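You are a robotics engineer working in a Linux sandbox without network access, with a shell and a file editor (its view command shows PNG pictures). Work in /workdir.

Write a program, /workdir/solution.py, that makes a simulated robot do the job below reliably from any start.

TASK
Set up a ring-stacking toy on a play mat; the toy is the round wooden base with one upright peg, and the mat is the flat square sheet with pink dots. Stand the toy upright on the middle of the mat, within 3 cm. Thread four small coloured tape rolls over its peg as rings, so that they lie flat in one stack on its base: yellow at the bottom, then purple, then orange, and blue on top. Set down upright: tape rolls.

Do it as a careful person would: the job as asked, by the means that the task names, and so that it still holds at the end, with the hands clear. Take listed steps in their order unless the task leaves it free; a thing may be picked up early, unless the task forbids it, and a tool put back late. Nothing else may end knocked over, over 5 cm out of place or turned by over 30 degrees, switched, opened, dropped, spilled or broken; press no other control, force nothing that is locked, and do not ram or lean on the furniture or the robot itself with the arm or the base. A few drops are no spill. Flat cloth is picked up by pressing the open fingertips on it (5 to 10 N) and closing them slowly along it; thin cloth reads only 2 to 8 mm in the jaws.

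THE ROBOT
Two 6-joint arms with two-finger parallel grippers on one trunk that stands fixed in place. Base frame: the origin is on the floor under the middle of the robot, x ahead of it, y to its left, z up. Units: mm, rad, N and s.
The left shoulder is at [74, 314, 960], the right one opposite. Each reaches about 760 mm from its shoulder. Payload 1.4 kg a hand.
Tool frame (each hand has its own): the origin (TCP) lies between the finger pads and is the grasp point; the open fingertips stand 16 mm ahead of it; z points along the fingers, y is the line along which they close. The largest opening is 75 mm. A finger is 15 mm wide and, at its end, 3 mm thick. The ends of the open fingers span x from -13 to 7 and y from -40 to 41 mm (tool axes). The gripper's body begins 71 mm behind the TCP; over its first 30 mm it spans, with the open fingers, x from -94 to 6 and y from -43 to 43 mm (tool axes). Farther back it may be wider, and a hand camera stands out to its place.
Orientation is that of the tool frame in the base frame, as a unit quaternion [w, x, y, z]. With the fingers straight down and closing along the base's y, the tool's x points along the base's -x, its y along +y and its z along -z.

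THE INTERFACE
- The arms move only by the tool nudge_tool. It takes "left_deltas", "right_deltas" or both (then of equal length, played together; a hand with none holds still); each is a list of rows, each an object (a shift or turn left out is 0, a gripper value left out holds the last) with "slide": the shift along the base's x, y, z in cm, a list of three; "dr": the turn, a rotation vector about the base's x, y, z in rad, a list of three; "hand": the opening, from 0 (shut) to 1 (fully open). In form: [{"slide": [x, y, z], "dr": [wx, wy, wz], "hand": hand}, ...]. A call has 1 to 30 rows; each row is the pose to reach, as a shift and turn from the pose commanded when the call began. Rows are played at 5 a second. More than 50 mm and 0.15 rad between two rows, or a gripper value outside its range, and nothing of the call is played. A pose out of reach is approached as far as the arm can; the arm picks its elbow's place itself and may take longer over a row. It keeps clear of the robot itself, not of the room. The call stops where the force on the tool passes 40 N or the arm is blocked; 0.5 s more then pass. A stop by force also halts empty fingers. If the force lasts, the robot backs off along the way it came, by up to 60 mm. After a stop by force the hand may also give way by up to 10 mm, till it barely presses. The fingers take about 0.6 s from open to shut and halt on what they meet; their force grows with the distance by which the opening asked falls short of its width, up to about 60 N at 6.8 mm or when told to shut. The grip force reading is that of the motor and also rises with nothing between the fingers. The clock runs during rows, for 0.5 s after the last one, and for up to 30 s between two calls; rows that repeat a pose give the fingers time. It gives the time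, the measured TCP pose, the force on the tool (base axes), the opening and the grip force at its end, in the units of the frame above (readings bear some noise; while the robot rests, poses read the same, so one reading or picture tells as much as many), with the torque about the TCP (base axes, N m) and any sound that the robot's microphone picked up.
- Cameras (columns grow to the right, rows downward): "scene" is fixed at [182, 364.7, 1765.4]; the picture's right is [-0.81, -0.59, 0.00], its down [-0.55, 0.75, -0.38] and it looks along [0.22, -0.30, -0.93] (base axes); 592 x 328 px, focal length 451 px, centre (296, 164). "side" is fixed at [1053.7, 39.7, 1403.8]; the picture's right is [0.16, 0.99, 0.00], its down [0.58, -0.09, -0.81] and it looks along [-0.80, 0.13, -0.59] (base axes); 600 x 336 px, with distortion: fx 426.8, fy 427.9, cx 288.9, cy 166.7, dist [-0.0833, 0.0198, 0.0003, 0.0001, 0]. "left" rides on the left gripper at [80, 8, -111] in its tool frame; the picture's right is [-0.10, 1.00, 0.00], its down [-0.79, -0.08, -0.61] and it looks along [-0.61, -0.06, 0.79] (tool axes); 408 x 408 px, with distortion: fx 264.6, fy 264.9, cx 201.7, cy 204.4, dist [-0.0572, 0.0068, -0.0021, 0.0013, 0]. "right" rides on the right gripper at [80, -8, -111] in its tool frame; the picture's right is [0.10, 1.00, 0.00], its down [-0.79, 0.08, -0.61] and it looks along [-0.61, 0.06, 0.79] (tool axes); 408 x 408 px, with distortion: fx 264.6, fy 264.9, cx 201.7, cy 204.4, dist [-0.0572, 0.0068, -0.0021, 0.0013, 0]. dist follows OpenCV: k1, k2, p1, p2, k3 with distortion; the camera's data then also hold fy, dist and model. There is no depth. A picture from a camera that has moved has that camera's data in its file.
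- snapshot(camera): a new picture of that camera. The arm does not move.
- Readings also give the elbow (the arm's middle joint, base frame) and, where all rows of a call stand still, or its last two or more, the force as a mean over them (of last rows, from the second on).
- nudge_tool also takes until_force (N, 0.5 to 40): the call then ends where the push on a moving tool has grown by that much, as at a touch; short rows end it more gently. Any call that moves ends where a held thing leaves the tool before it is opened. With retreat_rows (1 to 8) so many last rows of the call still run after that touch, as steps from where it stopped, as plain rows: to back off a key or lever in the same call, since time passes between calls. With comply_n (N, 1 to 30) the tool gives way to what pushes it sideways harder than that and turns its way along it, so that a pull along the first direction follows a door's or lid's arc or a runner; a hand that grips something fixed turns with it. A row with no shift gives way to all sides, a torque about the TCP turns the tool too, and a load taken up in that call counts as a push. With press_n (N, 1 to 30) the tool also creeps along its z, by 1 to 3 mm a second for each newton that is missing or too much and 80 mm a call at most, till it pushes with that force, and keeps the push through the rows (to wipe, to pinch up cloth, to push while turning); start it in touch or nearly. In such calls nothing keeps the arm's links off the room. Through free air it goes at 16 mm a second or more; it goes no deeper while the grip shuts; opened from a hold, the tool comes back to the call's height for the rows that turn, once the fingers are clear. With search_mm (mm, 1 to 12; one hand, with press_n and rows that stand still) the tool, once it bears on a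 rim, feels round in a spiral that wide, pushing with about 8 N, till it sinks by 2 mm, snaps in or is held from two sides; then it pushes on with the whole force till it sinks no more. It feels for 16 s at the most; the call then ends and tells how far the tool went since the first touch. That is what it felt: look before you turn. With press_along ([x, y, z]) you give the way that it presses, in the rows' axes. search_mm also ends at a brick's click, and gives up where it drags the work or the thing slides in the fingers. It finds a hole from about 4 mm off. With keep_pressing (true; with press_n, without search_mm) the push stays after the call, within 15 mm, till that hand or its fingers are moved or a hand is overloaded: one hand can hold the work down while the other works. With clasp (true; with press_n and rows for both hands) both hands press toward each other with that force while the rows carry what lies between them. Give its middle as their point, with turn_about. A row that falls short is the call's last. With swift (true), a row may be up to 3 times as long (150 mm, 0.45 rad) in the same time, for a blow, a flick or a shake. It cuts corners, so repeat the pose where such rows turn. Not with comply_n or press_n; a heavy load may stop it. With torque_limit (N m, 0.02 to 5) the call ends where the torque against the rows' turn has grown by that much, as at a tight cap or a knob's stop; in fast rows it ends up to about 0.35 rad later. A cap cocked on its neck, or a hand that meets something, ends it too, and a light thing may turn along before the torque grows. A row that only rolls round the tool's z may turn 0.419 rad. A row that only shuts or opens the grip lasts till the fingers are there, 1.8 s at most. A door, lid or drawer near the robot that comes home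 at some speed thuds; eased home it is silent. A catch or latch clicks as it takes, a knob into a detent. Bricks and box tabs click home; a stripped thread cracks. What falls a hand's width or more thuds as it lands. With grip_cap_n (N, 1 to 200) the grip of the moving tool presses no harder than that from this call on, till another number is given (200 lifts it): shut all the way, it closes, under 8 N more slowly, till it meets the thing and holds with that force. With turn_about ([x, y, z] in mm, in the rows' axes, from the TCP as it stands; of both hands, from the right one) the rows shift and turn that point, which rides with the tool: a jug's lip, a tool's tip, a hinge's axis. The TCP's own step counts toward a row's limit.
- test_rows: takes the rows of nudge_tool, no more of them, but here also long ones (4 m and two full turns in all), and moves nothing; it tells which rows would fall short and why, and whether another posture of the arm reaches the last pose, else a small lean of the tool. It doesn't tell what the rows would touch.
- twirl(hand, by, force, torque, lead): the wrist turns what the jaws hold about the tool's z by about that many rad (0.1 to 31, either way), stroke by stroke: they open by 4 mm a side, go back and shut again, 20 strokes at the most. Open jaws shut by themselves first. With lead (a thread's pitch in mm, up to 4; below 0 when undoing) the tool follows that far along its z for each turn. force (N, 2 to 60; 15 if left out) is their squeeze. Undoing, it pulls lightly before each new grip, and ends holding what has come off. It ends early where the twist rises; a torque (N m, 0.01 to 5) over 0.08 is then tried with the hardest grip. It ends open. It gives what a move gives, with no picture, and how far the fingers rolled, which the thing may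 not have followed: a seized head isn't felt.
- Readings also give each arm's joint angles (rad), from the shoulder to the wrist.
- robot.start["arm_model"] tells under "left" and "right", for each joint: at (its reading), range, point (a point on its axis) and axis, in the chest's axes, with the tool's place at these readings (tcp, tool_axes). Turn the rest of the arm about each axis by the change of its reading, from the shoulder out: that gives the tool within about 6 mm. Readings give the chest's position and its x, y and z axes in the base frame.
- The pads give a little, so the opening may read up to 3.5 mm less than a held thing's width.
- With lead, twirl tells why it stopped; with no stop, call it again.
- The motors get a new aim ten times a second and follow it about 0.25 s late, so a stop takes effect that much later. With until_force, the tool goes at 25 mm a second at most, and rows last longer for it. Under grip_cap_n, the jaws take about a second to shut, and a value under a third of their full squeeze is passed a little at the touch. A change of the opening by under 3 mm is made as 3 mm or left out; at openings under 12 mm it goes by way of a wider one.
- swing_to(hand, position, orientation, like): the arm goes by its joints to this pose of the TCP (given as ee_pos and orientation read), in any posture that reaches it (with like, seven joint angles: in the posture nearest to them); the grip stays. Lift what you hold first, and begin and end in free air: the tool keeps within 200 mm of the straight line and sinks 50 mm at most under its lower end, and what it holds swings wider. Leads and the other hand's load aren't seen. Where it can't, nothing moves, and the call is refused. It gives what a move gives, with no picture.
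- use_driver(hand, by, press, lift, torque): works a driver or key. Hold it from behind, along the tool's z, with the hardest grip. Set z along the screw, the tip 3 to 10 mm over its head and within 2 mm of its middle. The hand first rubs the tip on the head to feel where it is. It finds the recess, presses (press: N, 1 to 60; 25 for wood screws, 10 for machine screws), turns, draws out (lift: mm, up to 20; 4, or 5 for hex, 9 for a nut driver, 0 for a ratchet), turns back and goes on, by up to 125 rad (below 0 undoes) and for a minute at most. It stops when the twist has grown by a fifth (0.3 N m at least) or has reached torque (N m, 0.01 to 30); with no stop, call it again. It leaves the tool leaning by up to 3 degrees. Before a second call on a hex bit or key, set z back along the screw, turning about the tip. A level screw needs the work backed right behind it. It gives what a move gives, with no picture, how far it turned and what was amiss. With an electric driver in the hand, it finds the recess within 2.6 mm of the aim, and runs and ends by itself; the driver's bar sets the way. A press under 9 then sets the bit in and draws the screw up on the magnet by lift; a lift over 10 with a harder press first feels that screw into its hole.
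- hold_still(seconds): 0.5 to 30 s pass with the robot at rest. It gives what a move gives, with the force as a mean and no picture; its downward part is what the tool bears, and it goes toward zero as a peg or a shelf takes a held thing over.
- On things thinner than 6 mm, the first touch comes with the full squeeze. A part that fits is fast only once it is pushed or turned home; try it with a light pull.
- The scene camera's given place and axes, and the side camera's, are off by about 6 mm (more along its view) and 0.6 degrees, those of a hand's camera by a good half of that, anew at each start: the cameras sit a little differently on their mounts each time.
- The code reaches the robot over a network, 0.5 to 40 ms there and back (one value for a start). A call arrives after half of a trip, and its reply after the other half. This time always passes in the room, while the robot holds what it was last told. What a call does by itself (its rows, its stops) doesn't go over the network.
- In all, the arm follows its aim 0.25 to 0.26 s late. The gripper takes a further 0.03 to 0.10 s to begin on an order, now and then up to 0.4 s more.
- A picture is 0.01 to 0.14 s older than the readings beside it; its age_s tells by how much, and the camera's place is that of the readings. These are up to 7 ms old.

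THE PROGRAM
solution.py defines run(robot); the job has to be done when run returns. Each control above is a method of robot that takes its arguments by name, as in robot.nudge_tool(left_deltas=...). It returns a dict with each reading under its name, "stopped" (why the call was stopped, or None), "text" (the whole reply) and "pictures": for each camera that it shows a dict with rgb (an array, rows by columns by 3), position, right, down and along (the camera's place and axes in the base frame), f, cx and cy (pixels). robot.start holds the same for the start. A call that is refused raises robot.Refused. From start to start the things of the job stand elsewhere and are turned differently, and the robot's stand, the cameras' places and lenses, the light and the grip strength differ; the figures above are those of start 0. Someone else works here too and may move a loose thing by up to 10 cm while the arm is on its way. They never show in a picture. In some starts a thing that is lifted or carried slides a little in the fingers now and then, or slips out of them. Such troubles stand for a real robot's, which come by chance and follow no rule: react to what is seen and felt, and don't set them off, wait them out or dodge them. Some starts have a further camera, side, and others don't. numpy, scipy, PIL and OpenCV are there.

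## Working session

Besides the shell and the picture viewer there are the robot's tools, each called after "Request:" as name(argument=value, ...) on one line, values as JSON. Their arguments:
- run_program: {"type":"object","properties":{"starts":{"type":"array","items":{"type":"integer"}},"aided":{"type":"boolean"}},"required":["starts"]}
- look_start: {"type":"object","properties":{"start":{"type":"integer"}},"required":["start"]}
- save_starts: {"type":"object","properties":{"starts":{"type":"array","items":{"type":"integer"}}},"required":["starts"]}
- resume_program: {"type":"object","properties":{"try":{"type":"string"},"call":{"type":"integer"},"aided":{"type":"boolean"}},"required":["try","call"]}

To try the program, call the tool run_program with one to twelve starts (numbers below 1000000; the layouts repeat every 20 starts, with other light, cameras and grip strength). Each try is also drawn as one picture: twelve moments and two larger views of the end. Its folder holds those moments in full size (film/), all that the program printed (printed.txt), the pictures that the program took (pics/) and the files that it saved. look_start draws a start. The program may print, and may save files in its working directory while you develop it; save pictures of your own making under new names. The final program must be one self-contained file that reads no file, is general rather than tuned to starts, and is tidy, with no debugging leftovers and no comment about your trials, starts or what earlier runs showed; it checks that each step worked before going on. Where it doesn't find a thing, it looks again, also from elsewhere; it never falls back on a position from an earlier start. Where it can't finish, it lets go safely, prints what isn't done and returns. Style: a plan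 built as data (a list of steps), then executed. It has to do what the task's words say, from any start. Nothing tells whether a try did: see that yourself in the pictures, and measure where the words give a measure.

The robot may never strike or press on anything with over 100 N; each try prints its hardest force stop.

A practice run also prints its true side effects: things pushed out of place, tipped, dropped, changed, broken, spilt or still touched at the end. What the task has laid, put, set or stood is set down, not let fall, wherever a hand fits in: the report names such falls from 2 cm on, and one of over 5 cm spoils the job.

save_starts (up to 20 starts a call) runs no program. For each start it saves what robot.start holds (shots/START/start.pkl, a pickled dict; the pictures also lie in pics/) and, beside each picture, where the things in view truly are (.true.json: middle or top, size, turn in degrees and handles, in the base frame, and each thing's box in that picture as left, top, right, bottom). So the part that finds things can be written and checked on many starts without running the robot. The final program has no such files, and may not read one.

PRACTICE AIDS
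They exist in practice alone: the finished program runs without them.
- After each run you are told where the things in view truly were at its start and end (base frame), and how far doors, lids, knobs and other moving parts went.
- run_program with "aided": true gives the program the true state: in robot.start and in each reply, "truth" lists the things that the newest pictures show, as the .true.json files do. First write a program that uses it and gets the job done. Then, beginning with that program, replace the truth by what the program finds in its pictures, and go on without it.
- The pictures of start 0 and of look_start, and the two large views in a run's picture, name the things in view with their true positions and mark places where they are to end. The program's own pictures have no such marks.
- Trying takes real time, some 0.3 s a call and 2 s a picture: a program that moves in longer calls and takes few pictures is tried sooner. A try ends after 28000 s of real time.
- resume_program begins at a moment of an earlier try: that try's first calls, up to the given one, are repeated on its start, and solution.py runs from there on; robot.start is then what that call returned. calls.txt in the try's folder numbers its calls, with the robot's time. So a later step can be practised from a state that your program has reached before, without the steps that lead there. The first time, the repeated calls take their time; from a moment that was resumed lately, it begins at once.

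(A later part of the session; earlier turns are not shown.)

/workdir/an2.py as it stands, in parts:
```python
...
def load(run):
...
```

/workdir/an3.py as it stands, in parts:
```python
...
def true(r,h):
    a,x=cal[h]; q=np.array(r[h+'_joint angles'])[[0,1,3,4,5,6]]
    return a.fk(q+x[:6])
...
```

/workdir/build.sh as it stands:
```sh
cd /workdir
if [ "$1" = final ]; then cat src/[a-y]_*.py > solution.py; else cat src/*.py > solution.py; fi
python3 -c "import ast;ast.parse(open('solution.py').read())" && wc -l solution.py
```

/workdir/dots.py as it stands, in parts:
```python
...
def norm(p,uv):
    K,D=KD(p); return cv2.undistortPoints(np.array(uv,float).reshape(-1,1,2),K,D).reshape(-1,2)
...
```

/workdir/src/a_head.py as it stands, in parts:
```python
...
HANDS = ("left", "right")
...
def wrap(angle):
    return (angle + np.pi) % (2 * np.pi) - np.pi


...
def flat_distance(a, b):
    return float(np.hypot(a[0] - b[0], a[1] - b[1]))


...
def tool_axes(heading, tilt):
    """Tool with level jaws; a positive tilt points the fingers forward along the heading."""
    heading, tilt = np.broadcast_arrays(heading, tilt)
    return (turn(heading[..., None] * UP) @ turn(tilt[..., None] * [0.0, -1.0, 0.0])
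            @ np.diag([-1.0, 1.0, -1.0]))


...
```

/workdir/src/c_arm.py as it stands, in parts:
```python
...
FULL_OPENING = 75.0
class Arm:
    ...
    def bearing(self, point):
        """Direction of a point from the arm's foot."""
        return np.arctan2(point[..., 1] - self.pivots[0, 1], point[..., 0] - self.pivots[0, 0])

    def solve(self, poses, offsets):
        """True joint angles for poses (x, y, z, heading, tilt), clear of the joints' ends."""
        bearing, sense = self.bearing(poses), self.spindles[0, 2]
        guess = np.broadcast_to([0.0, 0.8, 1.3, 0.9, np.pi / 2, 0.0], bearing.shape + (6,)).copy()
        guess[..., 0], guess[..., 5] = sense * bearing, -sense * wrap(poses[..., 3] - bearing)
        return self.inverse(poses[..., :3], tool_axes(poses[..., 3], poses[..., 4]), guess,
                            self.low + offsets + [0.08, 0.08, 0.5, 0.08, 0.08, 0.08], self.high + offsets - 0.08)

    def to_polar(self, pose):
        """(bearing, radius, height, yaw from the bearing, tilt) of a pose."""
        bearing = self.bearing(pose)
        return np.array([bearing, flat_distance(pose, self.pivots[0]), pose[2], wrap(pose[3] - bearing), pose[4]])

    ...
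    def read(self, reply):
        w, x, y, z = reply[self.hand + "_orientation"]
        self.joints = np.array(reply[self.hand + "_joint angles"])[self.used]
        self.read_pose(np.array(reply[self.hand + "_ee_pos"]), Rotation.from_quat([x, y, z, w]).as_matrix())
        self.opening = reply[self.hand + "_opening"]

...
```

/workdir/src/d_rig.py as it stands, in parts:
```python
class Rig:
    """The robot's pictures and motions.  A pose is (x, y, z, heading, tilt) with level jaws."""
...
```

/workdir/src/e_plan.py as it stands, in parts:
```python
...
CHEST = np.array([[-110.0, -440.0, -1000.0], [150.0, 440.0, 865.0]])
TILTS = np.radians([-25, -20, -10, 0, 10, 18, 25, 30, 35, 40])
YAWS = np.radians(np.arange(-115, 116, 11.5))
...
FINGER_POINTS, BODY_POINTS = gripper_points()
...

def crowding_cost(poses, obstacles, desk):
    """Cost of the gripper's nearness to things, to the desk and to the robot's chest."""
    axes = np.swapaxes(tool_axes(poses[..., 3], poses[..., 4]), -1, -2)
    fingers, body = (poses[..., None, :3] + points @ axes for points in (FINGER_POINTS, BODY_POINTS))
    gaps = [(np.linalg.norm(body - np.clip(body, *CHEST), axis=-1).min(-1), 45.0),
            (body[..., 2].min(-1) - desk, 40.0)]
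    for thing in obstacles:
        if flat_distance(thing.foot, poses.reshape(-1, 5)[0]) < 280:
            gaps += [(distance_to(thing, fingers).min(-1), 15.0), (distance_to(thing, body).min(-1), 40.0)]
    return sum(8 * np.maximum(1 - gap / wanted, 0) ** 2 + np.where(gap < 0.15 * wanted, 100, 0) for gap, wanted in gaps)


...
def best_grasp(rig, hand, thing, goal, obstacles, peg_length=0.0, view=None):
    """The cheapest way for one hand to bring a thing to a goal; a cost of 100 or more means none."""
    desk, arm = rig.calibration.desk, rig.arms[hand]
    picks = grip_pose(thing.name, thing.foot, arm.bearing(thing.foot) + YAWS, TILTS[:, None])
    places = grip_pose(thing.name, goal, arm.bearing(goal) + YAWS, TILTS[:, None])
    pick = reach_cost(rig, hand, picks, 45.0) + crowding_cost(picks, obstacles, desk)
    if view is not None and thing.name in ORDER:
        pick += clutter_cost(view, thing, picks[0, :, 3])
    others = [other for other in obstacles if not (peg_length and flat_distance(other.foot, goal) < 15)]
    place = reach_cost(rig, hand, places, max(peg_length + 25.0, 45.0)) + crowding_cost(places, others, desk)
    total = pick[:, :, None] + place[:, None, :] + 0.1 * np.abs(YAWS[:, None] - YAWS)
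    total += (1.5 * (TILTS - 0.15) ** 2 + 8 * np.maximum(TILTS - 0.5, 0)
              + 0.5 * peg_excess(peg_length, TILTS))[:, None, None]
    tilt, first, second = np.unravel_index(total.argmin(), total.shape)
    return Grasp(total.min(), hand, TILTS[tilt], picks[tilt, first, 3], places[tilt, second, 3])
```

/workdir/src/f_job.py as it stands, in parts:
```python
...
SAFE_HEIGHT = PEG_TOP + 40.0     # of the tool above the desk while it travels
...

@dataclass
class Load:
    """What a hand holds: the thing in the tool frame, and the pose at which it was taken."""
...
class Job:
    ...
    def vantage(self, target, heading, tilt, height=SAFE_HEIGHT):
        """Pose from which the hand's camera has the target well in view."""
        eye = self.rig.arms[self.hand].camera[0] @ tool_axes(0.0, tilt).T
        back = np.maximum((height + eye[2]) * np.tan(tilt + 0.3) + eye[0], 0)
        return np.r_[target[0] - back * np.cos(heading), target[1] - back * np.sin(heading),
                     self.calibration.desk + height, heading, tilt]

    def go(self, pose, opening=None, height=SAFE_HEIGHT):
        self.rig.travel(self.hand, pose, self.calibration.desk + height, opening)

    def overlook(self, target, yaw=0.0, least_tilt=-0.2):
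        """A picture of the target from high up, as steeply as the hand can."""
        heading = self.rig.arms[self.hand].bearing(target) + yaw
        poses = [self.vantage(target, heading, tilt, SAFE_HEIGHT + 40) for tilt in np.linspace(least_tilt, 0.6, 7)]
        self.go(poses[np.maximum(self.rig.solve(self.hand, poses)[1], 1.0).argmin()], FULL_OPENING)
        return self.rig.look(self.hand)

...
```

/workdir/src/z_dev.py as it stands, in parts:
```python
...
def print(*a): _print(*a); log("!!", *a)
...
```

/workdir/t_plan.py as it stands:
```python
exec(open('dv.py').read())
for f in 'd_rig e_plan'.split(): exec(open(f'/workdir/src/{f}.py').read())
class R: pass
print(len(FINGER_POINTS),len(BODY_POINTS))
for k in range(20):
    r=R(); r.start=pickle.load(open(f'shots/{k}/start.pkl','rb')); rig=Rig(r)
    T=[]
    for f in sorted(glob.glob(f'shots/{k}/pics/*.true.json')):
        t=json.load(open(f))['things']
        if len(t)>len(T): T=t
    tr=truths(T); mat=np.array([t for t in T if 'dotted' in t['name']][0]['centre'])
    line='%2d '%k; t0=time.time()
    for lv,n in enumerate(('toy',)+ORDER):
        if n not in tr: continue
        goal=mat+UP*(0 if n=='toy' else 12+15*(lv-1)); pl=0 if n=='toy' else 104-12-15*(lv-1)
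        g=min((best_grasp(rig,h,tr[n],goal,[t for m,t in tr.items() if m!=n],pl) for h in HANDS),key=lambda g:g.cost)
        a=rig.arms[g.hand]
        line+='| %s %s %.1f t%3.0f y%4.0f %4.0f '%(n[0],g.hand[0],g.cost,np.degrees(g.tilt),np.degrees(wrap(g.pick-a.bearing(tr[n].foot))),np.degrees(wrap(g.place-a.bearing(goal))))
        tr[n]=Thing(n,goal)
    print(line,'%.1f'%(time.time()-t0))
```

```bash
cd /workdir && python3 - <<'E'
import re
def sub(f,a,b,n=1):
    s=open(f).read(); assert s.count(a)>=1,(f,a); open(f,'w').write(s.replace(a,b) if n==0 else s.replace(a,b,n))
e='src/e_plan.py'
sub(e,'''def crowding_cost(poses, obstacles, desk):
    """Cost of the gripper's nearness to things, to the desk and to the robot's chest."""
    axes = np.swapaxes(tool_axes(poses[..., 3], poses[..., 4]), -1, -2)
    fingers, body = (poses[..., None, :3] + points @ axes for points in (FINGER_POINTS, BODY_POINTS))
    gaps = [(np.linalg.norm(body - np.clip(body, *CHEST), axis=-1).min(-1), 45.0),
            (body[..., 2].min(-1) - desk, 40.0)]
''','''def crowding_cost(rig, hand, poses, obstacles=()):
    """Cost of the gripper's nearness to things, to the desk, to the chest and to its own arm's foot."""
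    axes = np.swapaxes(tool_axes(poses[..., 3], poses[..., 4]), -1, -2)
    fingers, body = (poses[..., None, :3] + points @ axes for points in (FINGER_POINTS, BODY_POINTS))
    gaps = [(np.linalg.norm(body - np.clip(body, *CHEST), axis=-1).min(-1), 45.0),
            (np.linalg.norm(body[..., :2] - rig.arms[hand].pivots[0, :2], axis=-1).min(-1) - ARM_RADIUS, 45.0),
            (body[..., 2].min(-1) - rig.calibration.desk, 40.0)]
''')
sub(e,'''TILTS = np''','''ARM_RADIUS = 75.0
TILTS = np''')
sub(e,'''    desk, arm = rig.calibration.desk, rig.arms[hand]
''','''    arm = rig.arms[hand]
''')
sub(e,'crowding_cost(picks, obstacles, desk)','crowding_cost(rig, hand, picks, obstacles)')
sub(e,'crowding_cost(places, others, desk)','crowding_cost(rig, hand, places, others)')
sub(e,'''@dataclass
class Grasp:''','''@dataclass
class Grasp:''')
s=open(e).read()
s+='''

def best_vantage(rig, hand, target, heading, tilt, height):
    """Pose, as near to this heading and tilt as the arm allows, from which its camera sees the target."""
    arm = rig.arms[hand]
    tilts, turns, aims = np.meshgrid(np.r_[tilt, np.arange(-0.5, 0.75, 0.1)], [0, 0.2, 0.4, 0.7, 1], [0.3, 0.1, 0.5])
    turns = turns * wrap(arm.bearing(target) - heading)
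    eye = tool_axes(0.0, tilts) @ arm.camera[0]
    back = np.maximum((height + eye[..., 2]) * np.tan(tilts + aims) + eye[..., 0], -40.0 * (aims != 0.3))
    poses = np.stack([target[0] - back * np.cos(heading + turns), target[1] - back * np.sin(heading + turns),
                      np.full(back.shape, rig.calibration.desk + height), heading + turns, tilts], -1).reshape(-1, 5)
    cost = (3 * np.abs(tilts - tilt) + 2 * np.abs(turns) + 3 * np.abs(aims - 0.3)).ravel()
    miss = rig.solve(hand, poses)[1]
    return poses[(cost + np.where(miss > 1.0, 100 + miss, 0) + crowding_cost(rig, hand, poses)).argmin()]
'''
open(e,'w').write(s)
f='src/f_job.py'
sub(f,'''        """Pose from which the hand's camera has the target well in view."""
        eye = self.rig.arms[self.hand].camera[0] @ tool_axes(0.0, tilt).T
        back = np.maximum((height + eye[2]) * np.tan(tilt + 0.3) + eye[0], 0)
        return np.r_[target[0] - back * np.cos(heading), target[1] - back * np.sin(heading),
                     self.calibration.desk + height, heading, tilt]
''','''        return best_vantage(self.rig, self.hand, target, heading, tilt, height)
''')
sub(f,'''    def overlook(self, target, yaw=0.0, least_tilt=-0.2):
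        """A picture of the target from high up, as steeply as the hand can."""
        heading = self.rig.arms[self.hand].bearing(target) + yaw
        poses = [self.vantage(target, heading, tilt, SAFE_HEIGHT + 40) for tilt in np.linspace(least_tilt, 0.6, 7)]
        self.go(poses[np.maximum(self.rig.solve(self.hand, poses)[1], 1.0).argmin()], FULL_OPENING)
''','''    def overlook(self, target, yaw=0.0, tilt=-0.2):
        """A picture of the target from high up."""
        heading = self.rig.arms[self.hand].bearing(target) + yaw
        self.go(self.vantage(target, heading, tilt, SAFE_HEIGHT + 40), FULL_OPENING)
''')
E
cat > t_vant.py <<'E'
exec(open('dv.py').read())
for f in 'd_rig e_plan'.split(): exec(open(f'/workdir/src/{f}.py').read())
class R: pass
for k in (0,5,7,10,16):
    r=R(); r.start=pickle.load(open(f'shots/{k}/start.pkl','rb')); rig=Rig(r)
    T=[]
    for f in sorted(glob.glob(f'shots/{k}/pics/*.true.json')):
        t=json.load(open(f))['things']
        if len(t)>len(T): T=t
    mat=np.array([t for t in T if 'dotted' in t.get('name','')][0]['centre'])
    for h in HANDS:
        a=rig.arms[h]; line=f'{k} {h} r={flat_distance(mat,a.pivots[0]):.0f}'; t0=time.time()
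        for yaw,tilt in ((0.0, 0.45), (1.2, -0.2), (-1.2, -0.2), (0.5, 0.1), (0,-0.2)):
            p=best_vantage(rig,h,mat,a.bearing(mat)+yaw,tilt,184.)
            pol=a.to_polar(p); line+=' | r%.0f y%.1f t%.1f m%.0f'%(pol[1],pol[3],pol[4],rig.solve(h,p)[1])
        print(line,'%.2f'%(time.time()-t0))
E
python3 t_vant.py; python3 t_plan.py; sh build.sh
```

```text
0 left r=467 | r358 y0.0 t0.5 m0 | r458 y1.3 t0.1 m0 | r458 y-1.3 t0.1 m0 | r443 y0.5 t0.1 m0 | r439 y0.0 t0.1 m0 0.19
0 right r=528 | r417 y0.0 t0.5 m0 | r490 y1.1 t0.3 m0 | r490 y-1.1 t0.3 m0 | r484 y0.5 t0.2 m0 | r478 y0.0 t0.2 m0 0.18
5 left r=443 | r332 y0.0 t0.5 m0 | r439 y1.2 t-0.0 m0 | r439 y-1.2 t-0.0 m0 | r417 y0.5 t0.1 m0 | r413 y0.0 t0.1 m0 0.19
5 right r=562 | r450 y0.0 t0.5 m0 | r500 y1.2 t0.5 m0 | r500 y-1.2 t0.5 m0 | r499 y0.6 t0.3 m0 | r489 y0.0 t0.3 m0 0.19
7 left r=510 | r401 y0.0 t0.5 m0 | r473 y1.1 t0.3 m0 | r473 y-1.1 t0.3 m0 | r468 y0.6 t0.2 m0 | r461 y0.0 t0.2 m0 0.18
7 right r=566 | r454 y0.0 t0.5 m0 | r504 y1.2 t0.5 m0 | r504 y-1.2 t0.5 m0 | r503 y0.6 t0.3 m0 | r493 y0.0 t0.3 m0 0.19
10 left r=657 | r549 y0.0 t0.5 m0 | r548 y0.9 t0.6 m1 | r548 y-0.9 t0.6 m1 | r545 y0.5 t0.5 m0 | r534 y0.0 t0.5 m0 0.20
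10 right r=297 | r276 y0.0 t0.4 m0 | r297 y1.2 t-0.2 m0 | r297 y-1.2 t-0.2 m0 | r272 y0.6 t0.1 m0 | r297 y0.0 t-0.2 m0 0.20
16 left r=457 | r345 y0.0 t0.5 m0 | r447 y1.3 t0.1 m0 | r447 y-1.3 t0.1 m0 | r431 y0.5 t0.1 m0 | r427 y0.0 t0.1 m0 0.19
16 right r=457 | r346 y0.0 t0.5 m0 | r447 y1.3 t0.1 m0 | r447 y-1.3 t0.1 m0 | r431 y0.5 t0.1 m0 | r427 y0.0 t0.1 m0 0.19
216 451
 0 | t l 0.0 t 10 y   0    0 | y l 1.2 t-20 y  11   92 | p l 0.0 t 10 y   0    0 | o r 0.1 t 25 y   0    0 | b r 0.2 t 25 y   0    0  1.3
 1 | t l 0.2 t 25 y   0    0 | y l 1.2 t 35 y   0    0 | p r 0.0 t 10 y   0    0 | o l 0.1 t 25 y -11  -11 | b r 0.0 t 10 y   0    0  1.3
 2 | t l 0.0 t 18 y   0    0 | y l 1.2 t 35 y -11  -11 | p r 0.4 t 30 y   0    0 | o r 0.4 t 30 y   0    0 | b r 0.4 t 30 y   0    0  1.2
 3 | t l 0.0 t 10 y   0    0 | y l 1.0 t-20 y  34   80 | p r 0.0 t 18 y   0    0 | o r 0.0 t 18 y   0    0 | b r 0.0 t 18 y   0    0  1.2
 4 | t l 0.0 t 18 y   0    0 | y l 1.2 t 35 y   0    0 | p l 0.1 t 18 y   0    0 | o r 0.4 t 30 y   0    0 | b r 0.4 t 30 y   0    0  1.3
 5 | t l 0.0 t 10 y   0    0 | y l 1.0 t-20 y  11   80 | p l 0.0 t 10 y   0    0 | o r 0.4 t 30 y   0    0 | b r 0.4 t 30 y   0    0  1.1
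 6 | t l 0.0 t 10 y   0    0 | y l 1.2 t-20 y  23   92 | p l 0.0 t 18 y   0    0 | o r 0.1 t 25 y   0    0 | b r 0.1 t 25 y   0    0  1.1
 7 | t l 0.0 t 18 y   0    0 | y l 1.2 t 35 y   0    0 | p l 0.4 t 30 y   0    0 | o r 0.4 t 30 y   0    0 | b r 0.4 t 30 y   0    0  1.1
 8 | t l 0.0 t 18 y   0    0 | y l 1.2 t 35 y   0    0 | p l 0.1 t 25 y   0    0 | o r 0.4 t 30 y   0    0 | b r 0.7 t 30 y   0    0  1.1
 9 | t l 0.0 t 18 y   0    0 | y l 1.2 t 35 y   0    0 | p l 0.1 t 18 y   0    0 | o r 0.4 t 30 y   0    0 | b r 0.4 t 30 y   0    0  1.2
10 | t r 0.0 t 18 y   0    0 | y r 0.4 t-20 y -23  -11 | p r 1.2 t-25 y  46   34 | o r 0.2 t-10 y -11  -11 | b r 0.1 t  0 y -23  -11  1.1
11 | t l 0.0 t 10 y   0    0 | y l 1.0 t-20 y  11   80 | p r 0.0 t 18 y   0    0 | o r 0.0 t 18 y   0    0 | b r 0.0 t 18 y   0    0  1.1
12 | t l 0.0 t 10 y   0    0 | y l 1.2 t-20 y -11  -92 | p l 0.1 t 25 y   0    0 | o r 0.1 t 25 y   0    0 | b r 0.1 t 25 y   0    0  1.1
13 | t l 0.0 t 10 y   0    0 | y l 1.0 t-20 y -11  -80 | p l 0.0 t 10 y   0    0 | o r 0.4 t 30 y   0    0 | b r 0.4 t 30 y   0    0  1.1
14 | t l 0.0 t 18 y   0    0 | y l 1.2 t 35 y   0    0 | p l 0.1 t 25 y   0    0 | o r 0.4 t 30 y   0    0 | b r 0.4 t 30 y   0    0  1.2
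15 | t l 0.0 t 18 y   0    0 | y r 1.2 t 35 y   0    0 | p l 0.0 t 18 y   0    0 | o r 0.0 t 18 y   0    0 | b r 0.3 t 18 y   0    0  1.1
16 | t l 0.0 t 10 y   0    0 | y l 1.3 t-20 y -46  -92 | p r 0.1 t 10 y  23   11 | o r 0.0 t 10 y   0    0 | b r 0.0 t 10 y   0    0  1.1
17 | t l 0.0 t 10 y   0    0 | y l 1.0 t-20 y  11   80 | p l 0.0 t 10 y   0    0 | o r 0.4 t 30 y   0    0 | b l 0.2 t 25 y  11   11  1.2
18 | t l 0.0 t 10 y   0    0 | y l 1.2 t-20 y -11  -92 | p r 0.1 t 10 y  23   11 | o r 0.0 t 10 y   0    0 | b r 0.0 t 10 y   0    0  1.1
19 | t l 0.0 t 10 y   0    0 | y l 1.0 t-20 y  11   80 | p l 0.0 t 18 y   0    0 | o r 0.0 t 18 y   0    0 | b r 0.0 t 18 y   0    0  1.1
1357 solution.py
```

Request:
run_program(starts=[4,5,6,7,8,9,10,11,12,13,14,15], aided=true)

```text
start 4: the program ran to its end; ended at 134 s after 85 calls; force stops 2, the hardest at 48 N; side effects: none; picture: runs/007_start4/film.png
truly, at the start (base frame, mm): tape roll stand middle [514.0, 295.0, 802.0], turned -18.0 degrees; dotted paper sheet middle [505.0, 50.0, 750.0], its own corners [[424.0, 120.0, 750.0], [434.0, -31.0, 750.0], [586.0, -21.0, 750.0], [576.0, 131.0, 750.0]], 100% lying open; washi tape roll middle [413.0, 269.0, 757.0], turned 115.0 degrees; peg of the tape roll stand top [514.0, 295.0, 762.0], turned -18.0 degrees; washi tape roll middle [391.0, -39.0, 757.0], turned -91.0 degrees; washi tape roll middle [502.0, -182.0, 757.0], turned 47.0 degrees; washi tape roll middle [607.0, -93.0, 757.0], turned 134.0 degrees
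truly, at the end (base frame, mm): tape roll stand middle [504.0, 50.0, 802.0], turned -40.0 degrees; dotted paper sheet middle [505.0, 49.0, 750.0], its own corners [[424.0, 120.0, 750.0], [435.0, -32.0, 750.0], [586.0, -21.0, 750.0], [575.0, 131.0, 750.0]], 100% lying open; washi tape roll middle [413.0, 269.0, 757.0], turned 115.0 degrees; peg of the tape roll stand top [504.0, 50.0, 762.0], turned -40.0 degrees; washi tape roll middle [391.0, -39.0, 757.0], turned -91.0 degrees; washi tape roll middle [502.0, -182.0, 757.0], turned 47.0 degrees; washi tape roll middle [607.0, -93.0, 757.0], turned 134.0 degrees; brayer roller middle [675.0, 205.0, 758.0], turned -90.0 degrees; brayer drum middle [675.0, 135.0, 763.0], turned to -0.0 degrees (shut 0.0, open 360.0); tape runner middle [728.0, 378.0, 761.0], turned -93.0 degrees; double-sided tape roll middle [788.0, 228.0, 756.0], turned -90.0 degrees; washi tape strip middle [774.0, 126.0, 750.0], its own corners [[767.0, 158.0, 750.0], [766.0, 96.0, 750.0], [781.0, 95.0, 750.0], [782.0, 157.0, 750.0]], 100% lying open; empty tool sheath middle [816.0, 338.0, 754.0], turned -55.0 degrees; net rosette middle [799.0, 130.0, 754.0], turned -90.0 degrees; tweezer leg middle [726.0, -17.0, 754.0], turned to -0.0 degrees (shut 0.0, open 3.0); tweezers middle [734.0, -23.0, 750.0], turned -47.0 degrees
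truly, parts that move: brayer drum turns from 0 (shut) to 360 (open) degrees: -0 at the start, -0 to -0 on the way, -0 at the end; tweezer leg turns from 0 (shut) to 3 (open) degrees: -0 at the start, -0 to -0 on the way, -0 at the end; tape runner roller turns from 0 (shut) to 360 (open) degrees: -0 at the start, -0 to -0 on the way, -0 at the end
Trouble with 'thread the yellow roll over the peg': the fingers cannot get round yellow.
Trouble with 'thread the yellow roll over the peg': the fingers cannot get round yellow.
Trouble with 'thread the yellow roll over the peg': the fingers cannot get round yellow.
Trouble with 'thread the yellow roll over the peg': the fingers cannot get round yellow.
Trouble with 'thread the yellow roll over the peg': the left arm fell short (stopped in row 1 (left hand): the force on the tool passed its limit at 43 N (the readings are from after the stop); the commanded pose is now the measured one).
Trouble with 'thread the yellow roll over the peg': the fingers cannot get round yellow.
solution.py", line 1291, in run
    job.recover()
    ~~~~~~~~~~~^^
  File "solution.py", line 1174, in recover
    self.rig.release(self.hand, APPROACH_OPENING)
    ~~~~~~~~~~~~~~~~^^^^^^^^^^^^^^^^^^^^^^^^^^^^^
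  File "solution.py", line 1338, in g
    r = f(self, *a, **k); after(self, r, *a, **k); return r
  File "solution.py", line 738, in release
    self.play(hand, [{"hand": min(1.0, width / FULL_OPENING)} for width in (start + 4, opening, opening)])
    ~~~~~~~~~^^^^^^^^^^^^^^^^^^^^^^^^^^^^^^^^^^^^^^^^^^^^^^^^^^^^^^^^^^^^^^^^^^^^^^^^^^^^^^^^^^^^^^^^^^^^^
  File "solution.py", line 684, in play
    raise Trouble(f"the {hand} arm fell short ({reply['stopped'] or 'out of reach'})")
<run_path>.Trouble: the left arm fell short (stopped in row 1 (left hand): the force on the tool passed its limit at 48 N (the readings are from after the stop); the commanded pose is now the measured one)

calls 85 clock 133.5 real 117

start 5: the program ran to its end; ended at 252 s after 146 calls; force stops 0; side effects: none; picture: runs/007_start5/film.png
truly, at the start (base frame, mm): tape roll stand middle [424.0, 392.0, 802.0], turned -149.0 degrees; dotted paper sheet middle [455.0, 100.0, 750.0], its own corners [[374.0, 171.0, 750.0], [384.0, 19.0, 750.0], [536.0, 29.0, 750.0], [526.0, 181.0, 750.0]], 100% lying open; washi tape roll middle [374.0, 283.0, 757.0], turned -153.0 degrees; peg of the tape roll stand top [424.0, 392.0, 762.0], turned -149.0 degrees; washi tape roll middle [369.0, -65.0, 757.0], turned 25.0 degrees; washi tape roll middle [474.0, -234.0, 757.0], turned 162.0 degrees; washi tape roll middle [558.0, -44.0, 757.0], turned -20.0 degrees; brayer roller middle [625.0, 255.0, 758.0], turned -90.0 degrees; journal pen middle [612.0, -79.0, 756.0], turned 2.0 degrees; brayer drum middle [625.0, 185.0, 763.0], turned to -0.0 degrees (shut 0.0, open 360.0); pen cap middle [616.0, -136.0, 756.0], turned 2.0 degrees
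truly, at the end (base frame, mm): tape roll stand middle [446.0, 105.0, 802.0], turned 164.0 degrees; dotted paper sheet middle [449.0, 103.0, 750.0], its own corners [[368.0, 174.0, 750.0], [378.0, 22.0, 750.0], [530.0, 32.0, 750.0], [520.0, 183.0, 750.0]], 100% lying open; washi tape roll middle [451.0, 103.0, 769.0], turned 113.0 degrees; peg of the tape roll stand top [446.0, 105.0, 762.0], turned 164.0 degrees; washi tape roll middle [447.0, 106.0, 784.0], turned 49.0 degrees; washi tape roll middle [445.0, 102.0, 799.0], turned -158.0 degrees; washi tape roll middle [445.0, 103.0, 814.0], turned 0.0 degrees
truly, parts that move: brayer drum turns from 0 (shut) to 360 (open) degrees: -0 at the start, -0 to -0 on the way, -0 at the end; album ring half turns from 0 (shut) to 100 (open) degrees: 0 at the start, 0 to 0 on the way, 0 at the end; tweezer leg turns from 0 (shut) to 3 (open) degrees: -0 at the start, -0 to -0 on the way, -0 at the end; tape runner roller turns from 0 (shut) to 360 (open) degrees: -0 at the start, -0 to -0 on the way, -0 at the end
Done.
calls 146 clock 252.4 real 224

start 6: the program ran to its end; ended at 244 s after 132 calls; force stops 0; side effects: none; picture: runs/007_start6/film.png
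truly, at the start (base frame, mm): tape roll stand middle [462.0, 321.0, 802.0], turned -32.0 degrees; dotted paper sheet middle [455.0, 50.0, 750.0], its own corners [[374.0, 120.0, 750.0], [384.0, -31.0, 750.0], [536.0, -21.0, 750.0], [526.0, 131.0, 750.0]], 100% lying open; washi tape roll middle [358.0, 186.0, 757.0], turned 128.0 degrees; peg of the tape roll stand top [462.0, 321.0, 762.0], turned -32.0 degrees; washi tape roll middle [391.0, -117.0, 757.0], turned -12.0 degrees; washi tape roll middle [445.0, -310.0, 757.0], turned -123.0 degrees; washi tape roll middle [519.0, -120.0, 757.0], turned 102.0 degrees; brayer roller middle [625.0, 205.0, 758.0], turned -90.0 degrees; brayer drum middle [625.0, 135.0, 763.0], turned to -0.0 degrees (shut 0.0, open 360.0); journal pen middle [612.0, -129.0, 756.0], turned 2.0 degrees
truly, at the end (base frame, mm): tape roll stand middle [458.0, 49.0, 802.0], turned -69.0 degrees; dotted paper sheet middle [458.0, 48.0, 750.0], its own corners [[377.0, 119.0, 750.0], [387.0, -33.0, 750.0], [538.0, -23.0, 750.0], [529.0, 129.0, 750.0]], 100% lying open; washi tape roll middle [458.0, 46.0, 770.0], turned -173.0 degrees; peg of the tape roll stand top [458.0, 48.0, 762.0], turned -69.0 degrees; washi tape roll middle [464.0, 45.0, 785.0], turned 9.0 degrees; washi tape roll middle [461.0, 45.0, 800.0], turned -78.0 degrees; washi tape roll middle [462.0, 47.0, 815.0], turned 122.0 degrees
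truly, parts that move: brayer drum turns from 0 (shut) to 360 (open) degrees: -0 at the start, -0 to -0 on the way, -0 at the end; tweezer leg turns from 0 (shut) to 3 (open) degrees: -0 at the start, -0 to -0 on the way, -0 at the end; tape runner roller turns from 0 (shut) to 360 (open) degrees: -0 at the start, -0 to -0 on the way, -0 at the end; album ring half turns from 0 (shut) to 100 (open) degrees: 0 at the start, 0 to 0 on the way, 0 at the end
Done.
calls 132 clock 243.5 real 217

start 7: the program ran to its end; ended at 311 s after 178 calls; force stops 0; side effects: none; picture: runs/007_start7/film.png
truly, at the start (base frame, mm): tape roll stand middle [559.0, 212.0, 802.0], turned -66.0 degrees; dotted paper sheet middle [505.0, 50.0, 750.0], its own corners [[424.0, 120.0, 750.0], [434.0, -31.0, 750.0], [586.0, -21.0, 750.0], [576.0, 131.0, 750.0]], 100% lying open; washi tape roll middle [423.0, 159.0, 757.0], turned -102.0 degrees; peg of the tape roll stand top [559.0, 212.0, 762.0], turned -66.0 degrees; washi tape roll middle [436.0, -153.0, 757.0], turned 94.0 degrees; washi tape roll middle [557.0, -280.0, 757.0], turned -99.0 degrees; washi tape roll middle [600.0, -132.0, 757.0], turned -95.0 degrees
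truly, at the end (base frame, mm): tape roll stand middle [506.0, 53.0, 802.0], turned -88.0 degrees; dotted paper sheet middle [506.0, 49.0, 750.0], its own corners [[425.0, 119.0, 750.0], [435.0, -32.0, 750.0], [587.0, -22.0, 750.0], [576.0, 130.0, 750.0]], 100% lying open; washi tape roll middle [506.0, 51.0, 770.0], turned -111.0 degrees; peg of the tape roll stand top [506.0, 53.0, 762.0], turned -88.0 degrees; washi tape roll middle [506.0, 54.0, 785.0], turned 116.0 degrees; washi tape roll middle [502.0, 52.0, 800.0], turned -63.0 degrees; washi tape roll middle [505.0, 53.0, 815.0], turned -74.0 degrees
truly, parts that move: brayer drum turns from 0 (shut) to 360 (open) degrees: -0 at the start, -0 to -0 on the way, -0 at the end; tweezer leg turns from 0 (shut) to 3 (open) degrees: -0 at the start, -0 to -0 on the way, -0 at the end; tape runner roller turns from 0 (shut) to 360 (open) degrees: -0 at the start, -0 to -0 on the way, -0 at the end; album ring half turns from 0 (shut) to 100 (open) degrees: 0 at the start, 0 to 0 on the way, 0 at the end
Trouble with 'thread the orange roll over the peg': the toy is not where it was.
Done.
calls 178 clock 310.9 real 263

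start 8: the program ran to its end; ended at 258 s after 144 calls; force stops 0; side effects: none; picture: runs/007_start8/film.png
truly, at the start (base frame, mm): tape roll stand middle [539.0, 273.0, 802.0], turned 134.0 degrees; dotted paper sheet middle [505.0, 50.0, 750.0], its own corners [[424.0, 121.0, 750.0], [434.0, -31.0, 750.0], [586.0, -21.0, 750.0], [576.0, 131.0, 750.0]], 100% lying open; washi tape roll middle [405.0, 231.0, 757.0], turned 157.0 degrees; peg of the tape roll stand top [539.0, 273.0, 762.0], turned 134.0 degrees; washi tape roll middle [424.0, -127.0, 757.0], turned 147.0 degrees; washi tape roll middle [516.0, -262.0, 757.0], turned 134.0 degrees; washi tape roll middle [612.0, -65.0, 757.0], turned -105.0 degrees
truly, at the end (base frame, mm): tape roll stand middle [508.0, 51.0, 802.0], turned 107.0 degrees; dotted paper sheet middle [507.0, 51.0, 750.0], its own corners [[427.0, 123.0, 750.0], [436.0, -29.0, 750.0], [587.0, -20.0, 750.0], [579.0, 132.0, 750.0]], 100% lying open; washi tape roll middle [505.0, 50.0, 770.0], turned 138.0 degrees; peg of the tape roll stand top [508.0, 51.0, 762.0], turned 107.0 degrees; washi tape roll middle [509.0, 54.0, 785.0], turned 164.0 degrees; washi tape roll middle [508.0, 53.0, 800.0], turned 168.0 degrees; washi tape roll middle [508.0, 53.0, 815.0], turned -89.0 degrees
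truly, parts that move: brayer drum turns from 0 (shut) to 360 (open) degrees: -0 at the start, -0 to -0 on the way, -0 at the end; tweezer leg turns from 0 (shut) to 3 (open) degrees: -0 at the start, -0 to -0 on the way, -0 at the end; tape runner roller turns from 0 (shut) to 360 (open) degrees: -0 at the start, -0 to -0 on the way, -0 at the end; album ring half turns from 0 (shut) to 100 (open) degrees: 0 at the start, 0 to 0 on the way, 0 at the end
Done.
calls 144 clock 258.4 real 224

start 9: the program ran to its end; ended at 253 s after 144 calls; force stops 0; side effects: none; picture: runs/007_start9/film.png
truly, at the start (base frame, mm): tape roll stand middle [562.0, 294.0, 802.0], turned 81.0 degrees; dotted paper sheet middle [505.0, 50.0, 750.0], its own corners [[424.0, 121.0, 750.0], [434.0, -31.0, 750.0], [586.0, -21.0, 750.0], [576.0, 131.0, 750.0]], 100% lying open; washi tape roll middle [424.0, 174.0, 757.0], turned 72.0 degrees; peg of the tape roll stand top [562.0, 294.0, 762.0], turned 81.0 degrees; washi tape roll middle [415.0, -83.0, 757.0], turned 118.0 degrees; washi tape roll middle [503.0, -188.0, 757.0], turned 132.0 degrees; washi tape roll middle [614.0, -171.0, 757.0], turned 79.0 degrees
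truly, at the end (base frame, mm): tape roll stand middle [503.0, 54.0, 802.0], turned 51.0 degrees; dotted paper sheet middle [505.0, 51.0, 750.0], its own corners [[424.0, 121.0, 750.0], [435.0, -30.0, 750.0], [586.0, -19.0, 750.0], [575.0, 132.0, 750.0]], 100% lying open; washi tape roll middle [500.0, 55.0, 770.0], turned 62.0 degrees; peg of the tape roll stand top [503.0, 54.0, 762.0], turned 51.0 degrees; washi tape roll middle [503.0, 54.0, 785.0], turned 135.0 degrees; washi tape roll middle [504.0, 54.0, 800.0], turned 157.0 degrees; washi tape roll middle [503.0, 56.0, 815.0], turned 113.0 degrees
truly, parts that move: brayer drum turns from 0 (shut) to 360 (open) degrees: -0 at the start, -0 to -0 on the way, -0 at the end; tweezer leg turns from 0 (shut) to 3 (open) degrees: -0 at the start, -0 to -0 on the way, -0 at the end; tape runner roller turns from 0 (shut) to 360 (open) degrees: -0 at the start, -0 to -0 on the way, -0 at the end; album ring half turns from 0 (shut) to 100 (open) degrees: 0 at the start, 0 to 0 on the way, 0 at the end
Done.
calls 144 clock 253.4 real 223

start 10: the program ran to its end; ended at 206 s after 123 calls; force stops 0; side effects: none; picture: runs/007_start10/film.png
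truly, at the start (base frame, mm): tape roll stand middle [506.0, -56.0, 802.0], turned -50.0 degrees; dotted paper sheet middle [357.0, -286.0, 750.0], its own corners [[350.0, -179.0, 750.0], [250.0, -294.0, 750.0], [365.0, -394.0, 750.0], [464.0, -279.0, 750.0]], 100% lying open; washi tape roll middle [390.0, -102.0, 757.0], turned -78.0 degrees; peg of the tape roll stand top [506.0, -56.0, 762.0], turned -50.0 degrees; washi tape roll middle [202.0, -446.0, 757.0], turned -76.0 degrees; washi tape roll middle [151.0, -566.0, 757.0], turned -117.0 degrees; washi tape roll middle [257.0, -525.0, 757.0], turned -160.0 degrees; journal pen middle [342.0, -524.0, 756.0], turned -43.0 degrees; pen cap middle [304.0, -567.0, 756.0], turned -43.0 degrees; tweezer leg middle [466.0, -489.0, 754.0], turned to -0.0 degrees (shut 0.0, open 3.0); tweezers middle [468.0, -499.0, 750.0], turned -92.0 degrees; album ring middle [324.0, -632.0, 752.0], turned -135.0 degrees; leaf-shaped ink pad lid middle [445.0, -583.0, 763.0], turned -162.0 degrees; leaf-shaped ink pad middle [445.0, -583.0, 757.0], turned -162.0 degrees; metal charm middle [468.0, -562.0, 752.0], turned -139.0 degrees; album ring half middle [304.0, -653.0, 752.0], turned to 0.0 degrees (shut 0.0, open 100.0)
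truly, at the end (base frame, mm): tape roll stand middle [354.0, -290.0, 802.0], turned -76.0 degrees; dotted paper sheet middle [357.0, -290.0, 750.0], its own corners [[349.0, -182.0, 750.0], [250.0, -298.0, 750.0], [365.0, -397.0, 750.0], [464.0, -282.0, 750.0]], 100% lying open; washi tape roll middle [354.0, -290.0, 769.0], turned -107.0 degrees; peg of the tape roll stand top [354.0, -290.0, 762.0], turned -76.0 degrees; washi tape roll middle [354.0, -290.0, 784.0], turned -48.0 degrees; washi tape roll middle [353.0, -290.0, 799.0], turned -41.0 degrees; washi tape roll middle [354.0, -290.0, 814.0], turned -95.0 degrees; pen cap middle [304.0, -567.0, 756.0], turned -43.0 degrees; journal pen middle [342.0, -524.0, 756.0], turned -43.0 degrees; album ring middle [324.0, -632.0, 752.0], turned -135.0 degrees; album ring half middle [304.0, -653.0, 752.0], turned to 0.0 degrees (shut 0.0, open 100.0); leaf-shaped ink pad lid middle [445.0, -583.0, 763.0], turned -162.0 degrees; tweezer leg middle [466.0, -489.0, 754.0], turned to -0.0 degrees (shut 0.0, open 3.0); leaf-shaped ink pad middle [445.0, -583.0, 757.0], turned -162.0 degrees; tweezers middle [468.0, -499.0, 750.0], turned -92.0 degrees; metal charm middle [468.0, -562.0, 752.0], turned -139.0 degrees
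truly, parts that move: tweezer leg turns from 0 (shut) to 3 (open) degrees: -0 at the start, -0 to -0 on the way, -0 at the end; album ring half turns from 0 (shut) to 100 (open) degrees: 0 at the start, 0 to 0 on the way, 0 at the end; brayer drum turns from 0 (shut) to 360 (open) degrees: -0 at the start, -0 to -0 on the way, -0 at the end; tape runner roller turns from 0 (shut) to 360 (open) degrees: -0 at the start, -0 to -0 on the way, -0 at the end
Done.
calls 123 clock 206.5 real 185

start 11: the program ran to its end; ended at 254 s after 135 calls; force stops 0; side effects: none; picture: runs/007_start11/film.png
truly, at the start (base frame, mm): tape roll stand middle [441.0, 358.0, 802.0], turned 177.0 degrees; dotted paper sheet middle [405.0, 50.0, 750.0], its own corners [[324.0, 120.0, 750.0], [334.0, -31.0, 750.0], [486.0, -21.0, 750.0], [476.0, 131.0, 750.0]], 100% lying open; washi tape roll middle [312.0, 201.0, 757.0], turned -42.0 degrees; peg of the tape roll stand top [441.0, 358.0, 762.0], turned 177.0 degrees; washi tape roll middle [388.0, -126.0, 757.0], turned 31.0 degrees; washi tape roll middle [428.0, -268.0, 757.0], turned 84.0 degrees; washi tape roll middle [507.0, -165.0, 757.0], turned -154.0 degrees; journal pen middle [562.0, -129.0, 756.0], turned 2.0 degrees; pen cap middle [566.0, -186.0, 756.0], turned 2.0 degrees; brayer drum middle [575.0, 135.0, 763.0], turned to -0.0 degrees (shut 0.0, open 360.0); tweezer leg middle [626.0, -17.0, 754.0], turned to -0.0 degrees (shut 0.0, open 3.0); tweezers middle [634.0, -22.0, 750.0], turned -47.0 degrees
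truly, at the end (base frame, mm): tape roll stand middle [397.0, 55.0, 802.0], turned 132.0 degrees; dotted paper sheet middle [400.0, 53.0, 750.0], its own corners [[318.0, 123.0, 750.0], [330.0, -29.0, 750.0], [482.0, -17.0, 750.0], [470.0, 135.0, 750.0]], 100% lying open; washi tape roll middle [396.0, 56.0, 769.0], turned 12.0 degrees; peg of the tape roll stand top [397.0, 55.0, 762.0], turned 132.0 degrees; washi tape roll middle [397.0, 56.0, 784.0], turned 46.0 degrees; washi tape roll middle [396.0, 55.0, 799.0], turned 126.0 degrees; washi tape roll middle [398.0, 56.0, 814.0], turned -124.0 degrees; journal card middle [592.0, -487.0, 750.0], turned -102.0 degrees; journal card middle [585.0, -390.0, 750.0], turned -88.0 degrees
truly, parts that move: brayer drum turns from 0 (shut) to 360 (open) degrees: -0 at the start, -0 to -0 on the way, -0 at the end; tweezer leg turns from 0 (shut) to 3 (open) degrees: -0 at the start, -0 to -0 on the way, -0 at the end; tape runner roller turns from 0 (shut) to 360 (open) degrees: -0 at the start, -0 to -0 on the way, -0 at the end; album ring half turns from 0 (shut) to 100 (open) degrees: 0 at the start, 0 to 0 on the way, 0 at the end
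Done.
calls 135 clock 253.6 real 212

start 12: the program ran to its end; ended at 252 s after 141 calls; force stops 0; side effects: none; picture: runs/007_start12/film.png
truly, at the start (base frame, mm): tape roll stand middle [472.0, 236.0, 802.0], turned -171.0 degrees; dotted paper sheet middle [455.0, 50.0, 750.0], its own corners [[374.0, 120.0, 750.0], [384.0, -31.0, 750.0], [536.0, -21.0, 750.0], [526.0, 131.0, 750.0]], 100% lying open; washi tape roll middle [343.0, 200.0, 757.0], turned 33.0 degrees; peg of the tape roll stand top [472.0, 236.0, 762.0], turned -171.0 degrees; washi tape roll middle [363.0, -166.0, 757.0], turned 69.0 degrees; washi tape roll middle [443.0, -181.0, 757.0], turned 24.0 degrees; washi tape roll middle [486.0, -94.0, 757.0], turned 19.0 degrees; journal pen middle [612.0, -129.0, 756.0], turned 2.0 degrees
truly, at the end (base frame, mm): tape roll stand middle [455.0, 50.0, 802.0], turned 165.0 degrees; dotted paper sheet middle [455.0, 50.0, 750.0], its own corners [[374.0, 120.0, 750.0], [384.0, -31.0, 750.0], [536.0, -20.0, 750.0], [525.0, 131.0, 750.0]], 100% lying open; washi tape roll middle [453.0, 52.0, 769.0], turned 100.0 degrees; peg of the tape roll stand top [455.0, 50.0, 762.0], turned 165.0 degrees; washi tape roll middle [457.0, 51.0, 784.0], turned 93.0 degrees; washi tape roll middle [454.0, 49.0, 799.0], turned 48.0 degrees; washi tape roll middle [455.0, 52.0, 814.0], turned 35.0 degrees
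truly, parts that move: brayer drum turns from 0 (shut) to 360 (open) degrees: -0 at the start, -0 to -0 on the way, -0 at the end; tweezer leg turns from 0 (shut) to 3 (open) degrees: -0 at the start, -0 to -0 on the way, -0 at the end; tape runner roller turns from 0 (shut) to 360 (open) degrees: -0 at the start, -0 to -0 on the way, -0 at the end; album ring half turns from 0 (shut) to 100 (open) degrees: 0 at the start, 0 to 0 on the way, 0 at the end
Done.
calls 141 clock 251.7 real 214

start 13: the program ran to its end; ended at 294 s after 191 calls; force stops 0; side effects: none; picture: runs/007_start13/film.png
truly, at the start (base frame, mm): tape roll stand middle [483.0, 320.0, 802.0], turned 20.0 degrees; dotted paper sheet middle [455.0, 100.0, 750.0], its own corners [[374.0, 170.0, 750.0], [384.0, 19.0, 750.0], [536.0, 29.0, 750.0], [526.0, 181.0, 750.0]], 100% lying open; washi tape roll middle [372.0, 330.0, 757.0], turned -11.0 degrees; peg of the tape roll stand top [483.0, 320.0, 762.0], turned 20.0 degrees; washi tape roll middle [342.0, -23.0, 757.0], turned 62.0 degrees; washi tape roll middle [508.0, -160.0, 757.0], turned 93.0 degrees; washi tape roll middle [527.0, -72.0, 757.0], turned 47.0 degrees; journal pen middle [612.0, -79.0, 756.0], turned 2.0 degrees; pen cap middle [616.0, -136.0, 756.0], turned 2.0 degrees
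truly, at the end (base frame, mm): tape roll stand middle [459.0, 103.0, 802.0], turned -10.0 degrees; dotted paper sheet middle [455.0, 100.0, 750.0], its own corners [[373.0, 170.0, 750.0], [385.0, 19.0, 750.0], [536.0, 30.0, 750.0], [525.0, 182.0, 750.0]], 100% lying open; washi tape roll middle [461.0, 102.0, 770.0], turned -115.0 degrees; peg of the tape roll stand top [459.0, 103.0, 762.0], turned -10.0 degrees; washi tape roll middle [459.0, 105.0, 785.0], turned 86.0 degrees; washi tape roll middle [508.0, -160.0, 757.0], turned 93.0 degrees; washi tape roll middle [527.0, -72.0, 757.0], turned 47.0 degrees
truly, parts that move: brayer drum turns from 0 (shut) to 360 (open) degrees: -0 at the start, -0 to -0 on the way, -0 at the end; tweezer leg turns from 0 (shut) to 3 (open) degrees: -0 at the start, -0 to -0 on the way, -0 at the end; tape runner roller turns from 0 (shut) to 360 (open) degrees: -0 at the start, -0 to -0 on the way, -0 at the end; album ring half turns from 0 (shut) to 100 (open) degrees: 0 at the start, 0 to 0 on the way, 0 at the end
Trouble with 'thread the orange roll over the peg': orange keeps moving.
Trouble with 'thread the orange roll over the peg': orange keeps moving.
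Trouble with 'thread the orange roll over the peg': orange keeps moving.
Trouble with 'thread the orange roll over the peg': orange keeps moving.
Trouble with 'thread the orange roll over the peg': orange keeps moving.
Trouble with 'thread the orange roll over the peg': orange keeps moving.
Not done: thread the orange roll over the peg; thread the blue roll over the peg.
calls 191 clock 294.5 real 249

start 14: the program ran to its end; ended at 263 s after 152 calls; force stops 0; side effects: none; picture: runs/007_start14/film.png
truly, at the start (base frame, mm): tape roll stand middle [532.0, 249.0, 802.0], turned -172.0 degrees; dotted paper sheet middle [505.0, 50.0, 750.0], its own corners [[424.0, 121.0, 750.0], [434.0, -31.0, 750.0], [586.0, -21.0, 750.0], [576.0, 131.0, 750.0]], 100% lying open; washi tape roll middle [384.0, 109.0, 757.0], turned -86.0 degrees; peg of the tape roll stand top [532.0, 249.0, 762.0], turned -172.0 degrees; washi tape roll middle [399.0, -155.0, 757.0], turned -155.0 degrees; washi tape roll middle [533.0, -181.0, 757.0], turned 129.0 degrees; washi tape roll middle [557.0, -66.0, 757.0], turned 51.0 degrees
truly, at the end (base frame, mm): tape roll stand middle [504.0, 55.0, 802.0], turned 164.0 degrees; dotted paper sheet middle [506.0, 50.0, 750.0], its own corners [[425.0, 121.0, 750.0], [436.0, -31.0, 750.0], [587.0, -21.0, 750.0], [577.0, 131.0, 750.0]], 100% lying open; washi tape roll middle [505.0, 57.0, 770.0], turned -84.0 degrees; peg of the tape roll stand top [504.0, 55.0, 762.0], turned 164.0 degrees; washi tape roll middle [506.0, 54.0, 785.0], turned -130.0 degrees; washi tape roll middle [504.0, 55.0, 800.0], turned 154.0 degrees; washi tape roll middle [504.0, 57.0, 815.0], turned 65.0 degrees
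truly, parts that move: brayer drum turns from 0 (shut) to 360 (open) degrees: -0 at the start, -0 to -0 on the way, -0 at the end; tweezer leg turns from 0 (shut) to 3 (open) degrees: -0 at the start, -0 to -0 on the way, -0 at the end; tape runner roller turns from 0 (shut) to 360 (open) degrees: -0 at the start, -0 to -0 on the way, -0 at the end; album ring half turns from 0 (shut) to 100 (open) degrees: 0 at the start, 0 to 0 on the way, 0 at the end
Done.
calls 152 clock 262.9 real 230

start 15: the program ran to its end; ended at 245 s after 134 calls; force stops 0; side effects: none; picture: runs/007_start15/film.png
truly, at the start (base frame, mm): tape roll stand middle [421.0, 238.0, 802.0], turned 46.0 degrees; dotted paper sheet middle [455.0, 0.0, 750.0], its own corners [[374.0, 70.0, 750.0], [384.0, -81.0, 750.0], [536.0, -71.0, 750.0], [526.0, 81.0, 750.0]], 100% lying open; washi tape roll middle [337.0, 87.0, 757.0], turned 69.0 degrees; peg of the tape roll stand top [421.0, 238.0, 762.0], turned 46.0 degrees; washi tape roll middle [338.0, -139.0, 757.0], turned 123.0 degrees; washi tape roll middle [422.0, -305.0, 757.0], turned -92.0 degrees; washi tape roll middle [481.0, -114.0, 757.0], turned -106.0 degrees; journal pen middle [612.0, -179.0, 756.0], turned 2.0 degrees; pen cap middle [616.0, -236.0, 756.0], turned 2.0 degrees
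truly, at the end (base frame, mm): tape roll stand middle [458.0, 1.0, 802.0], turned 17.0 degrees; dotted paper sheet middle [458.0, -1.0, 750.0], its own corners [[377.0, 70.0, 750.0], [387.0, -82.0, 750.0], [539.0, -72.0, 750.0], [529.0, 80.0, 750.0]], 100% lying open; washi tape roll middle [456.0, 1.0, 770.0], turned 70.0 degrees; peg of the tape roll stand top [458.0, 1.0, 762.0], turned 17.0 degrees; washi tape roll middle [457.0, -5.0, 785.0], turned 145.0 degrees; washi tape roll middle [459.0, 1.0, 800.0], turned -54.0 degrees; washi tape roll middle [459.0, 1.0, 815.0], turned -93.0 degrees
truly, parts that move: brayer drum turns from 0 (shut) to 360 (open) degrees: -0 at the start, -0 to -0 on the way, -0 at the end; tweezer leg turns from 0 (shut) to 3 (open) degrees: -0 at the start, -0 to -0 on the way, -0 at the end; tape runner roller turns from 0 (shut) to 360 (open) degrees: -0 at the start, -0 to -0 on the way, -0 at the end; album ring half turns from 0 (shut) to 100 (open) degrees: 0 at the start, 0 to 0 on the way, 0 at the end
Done.
calls 134 clock 244.7 real 214
```

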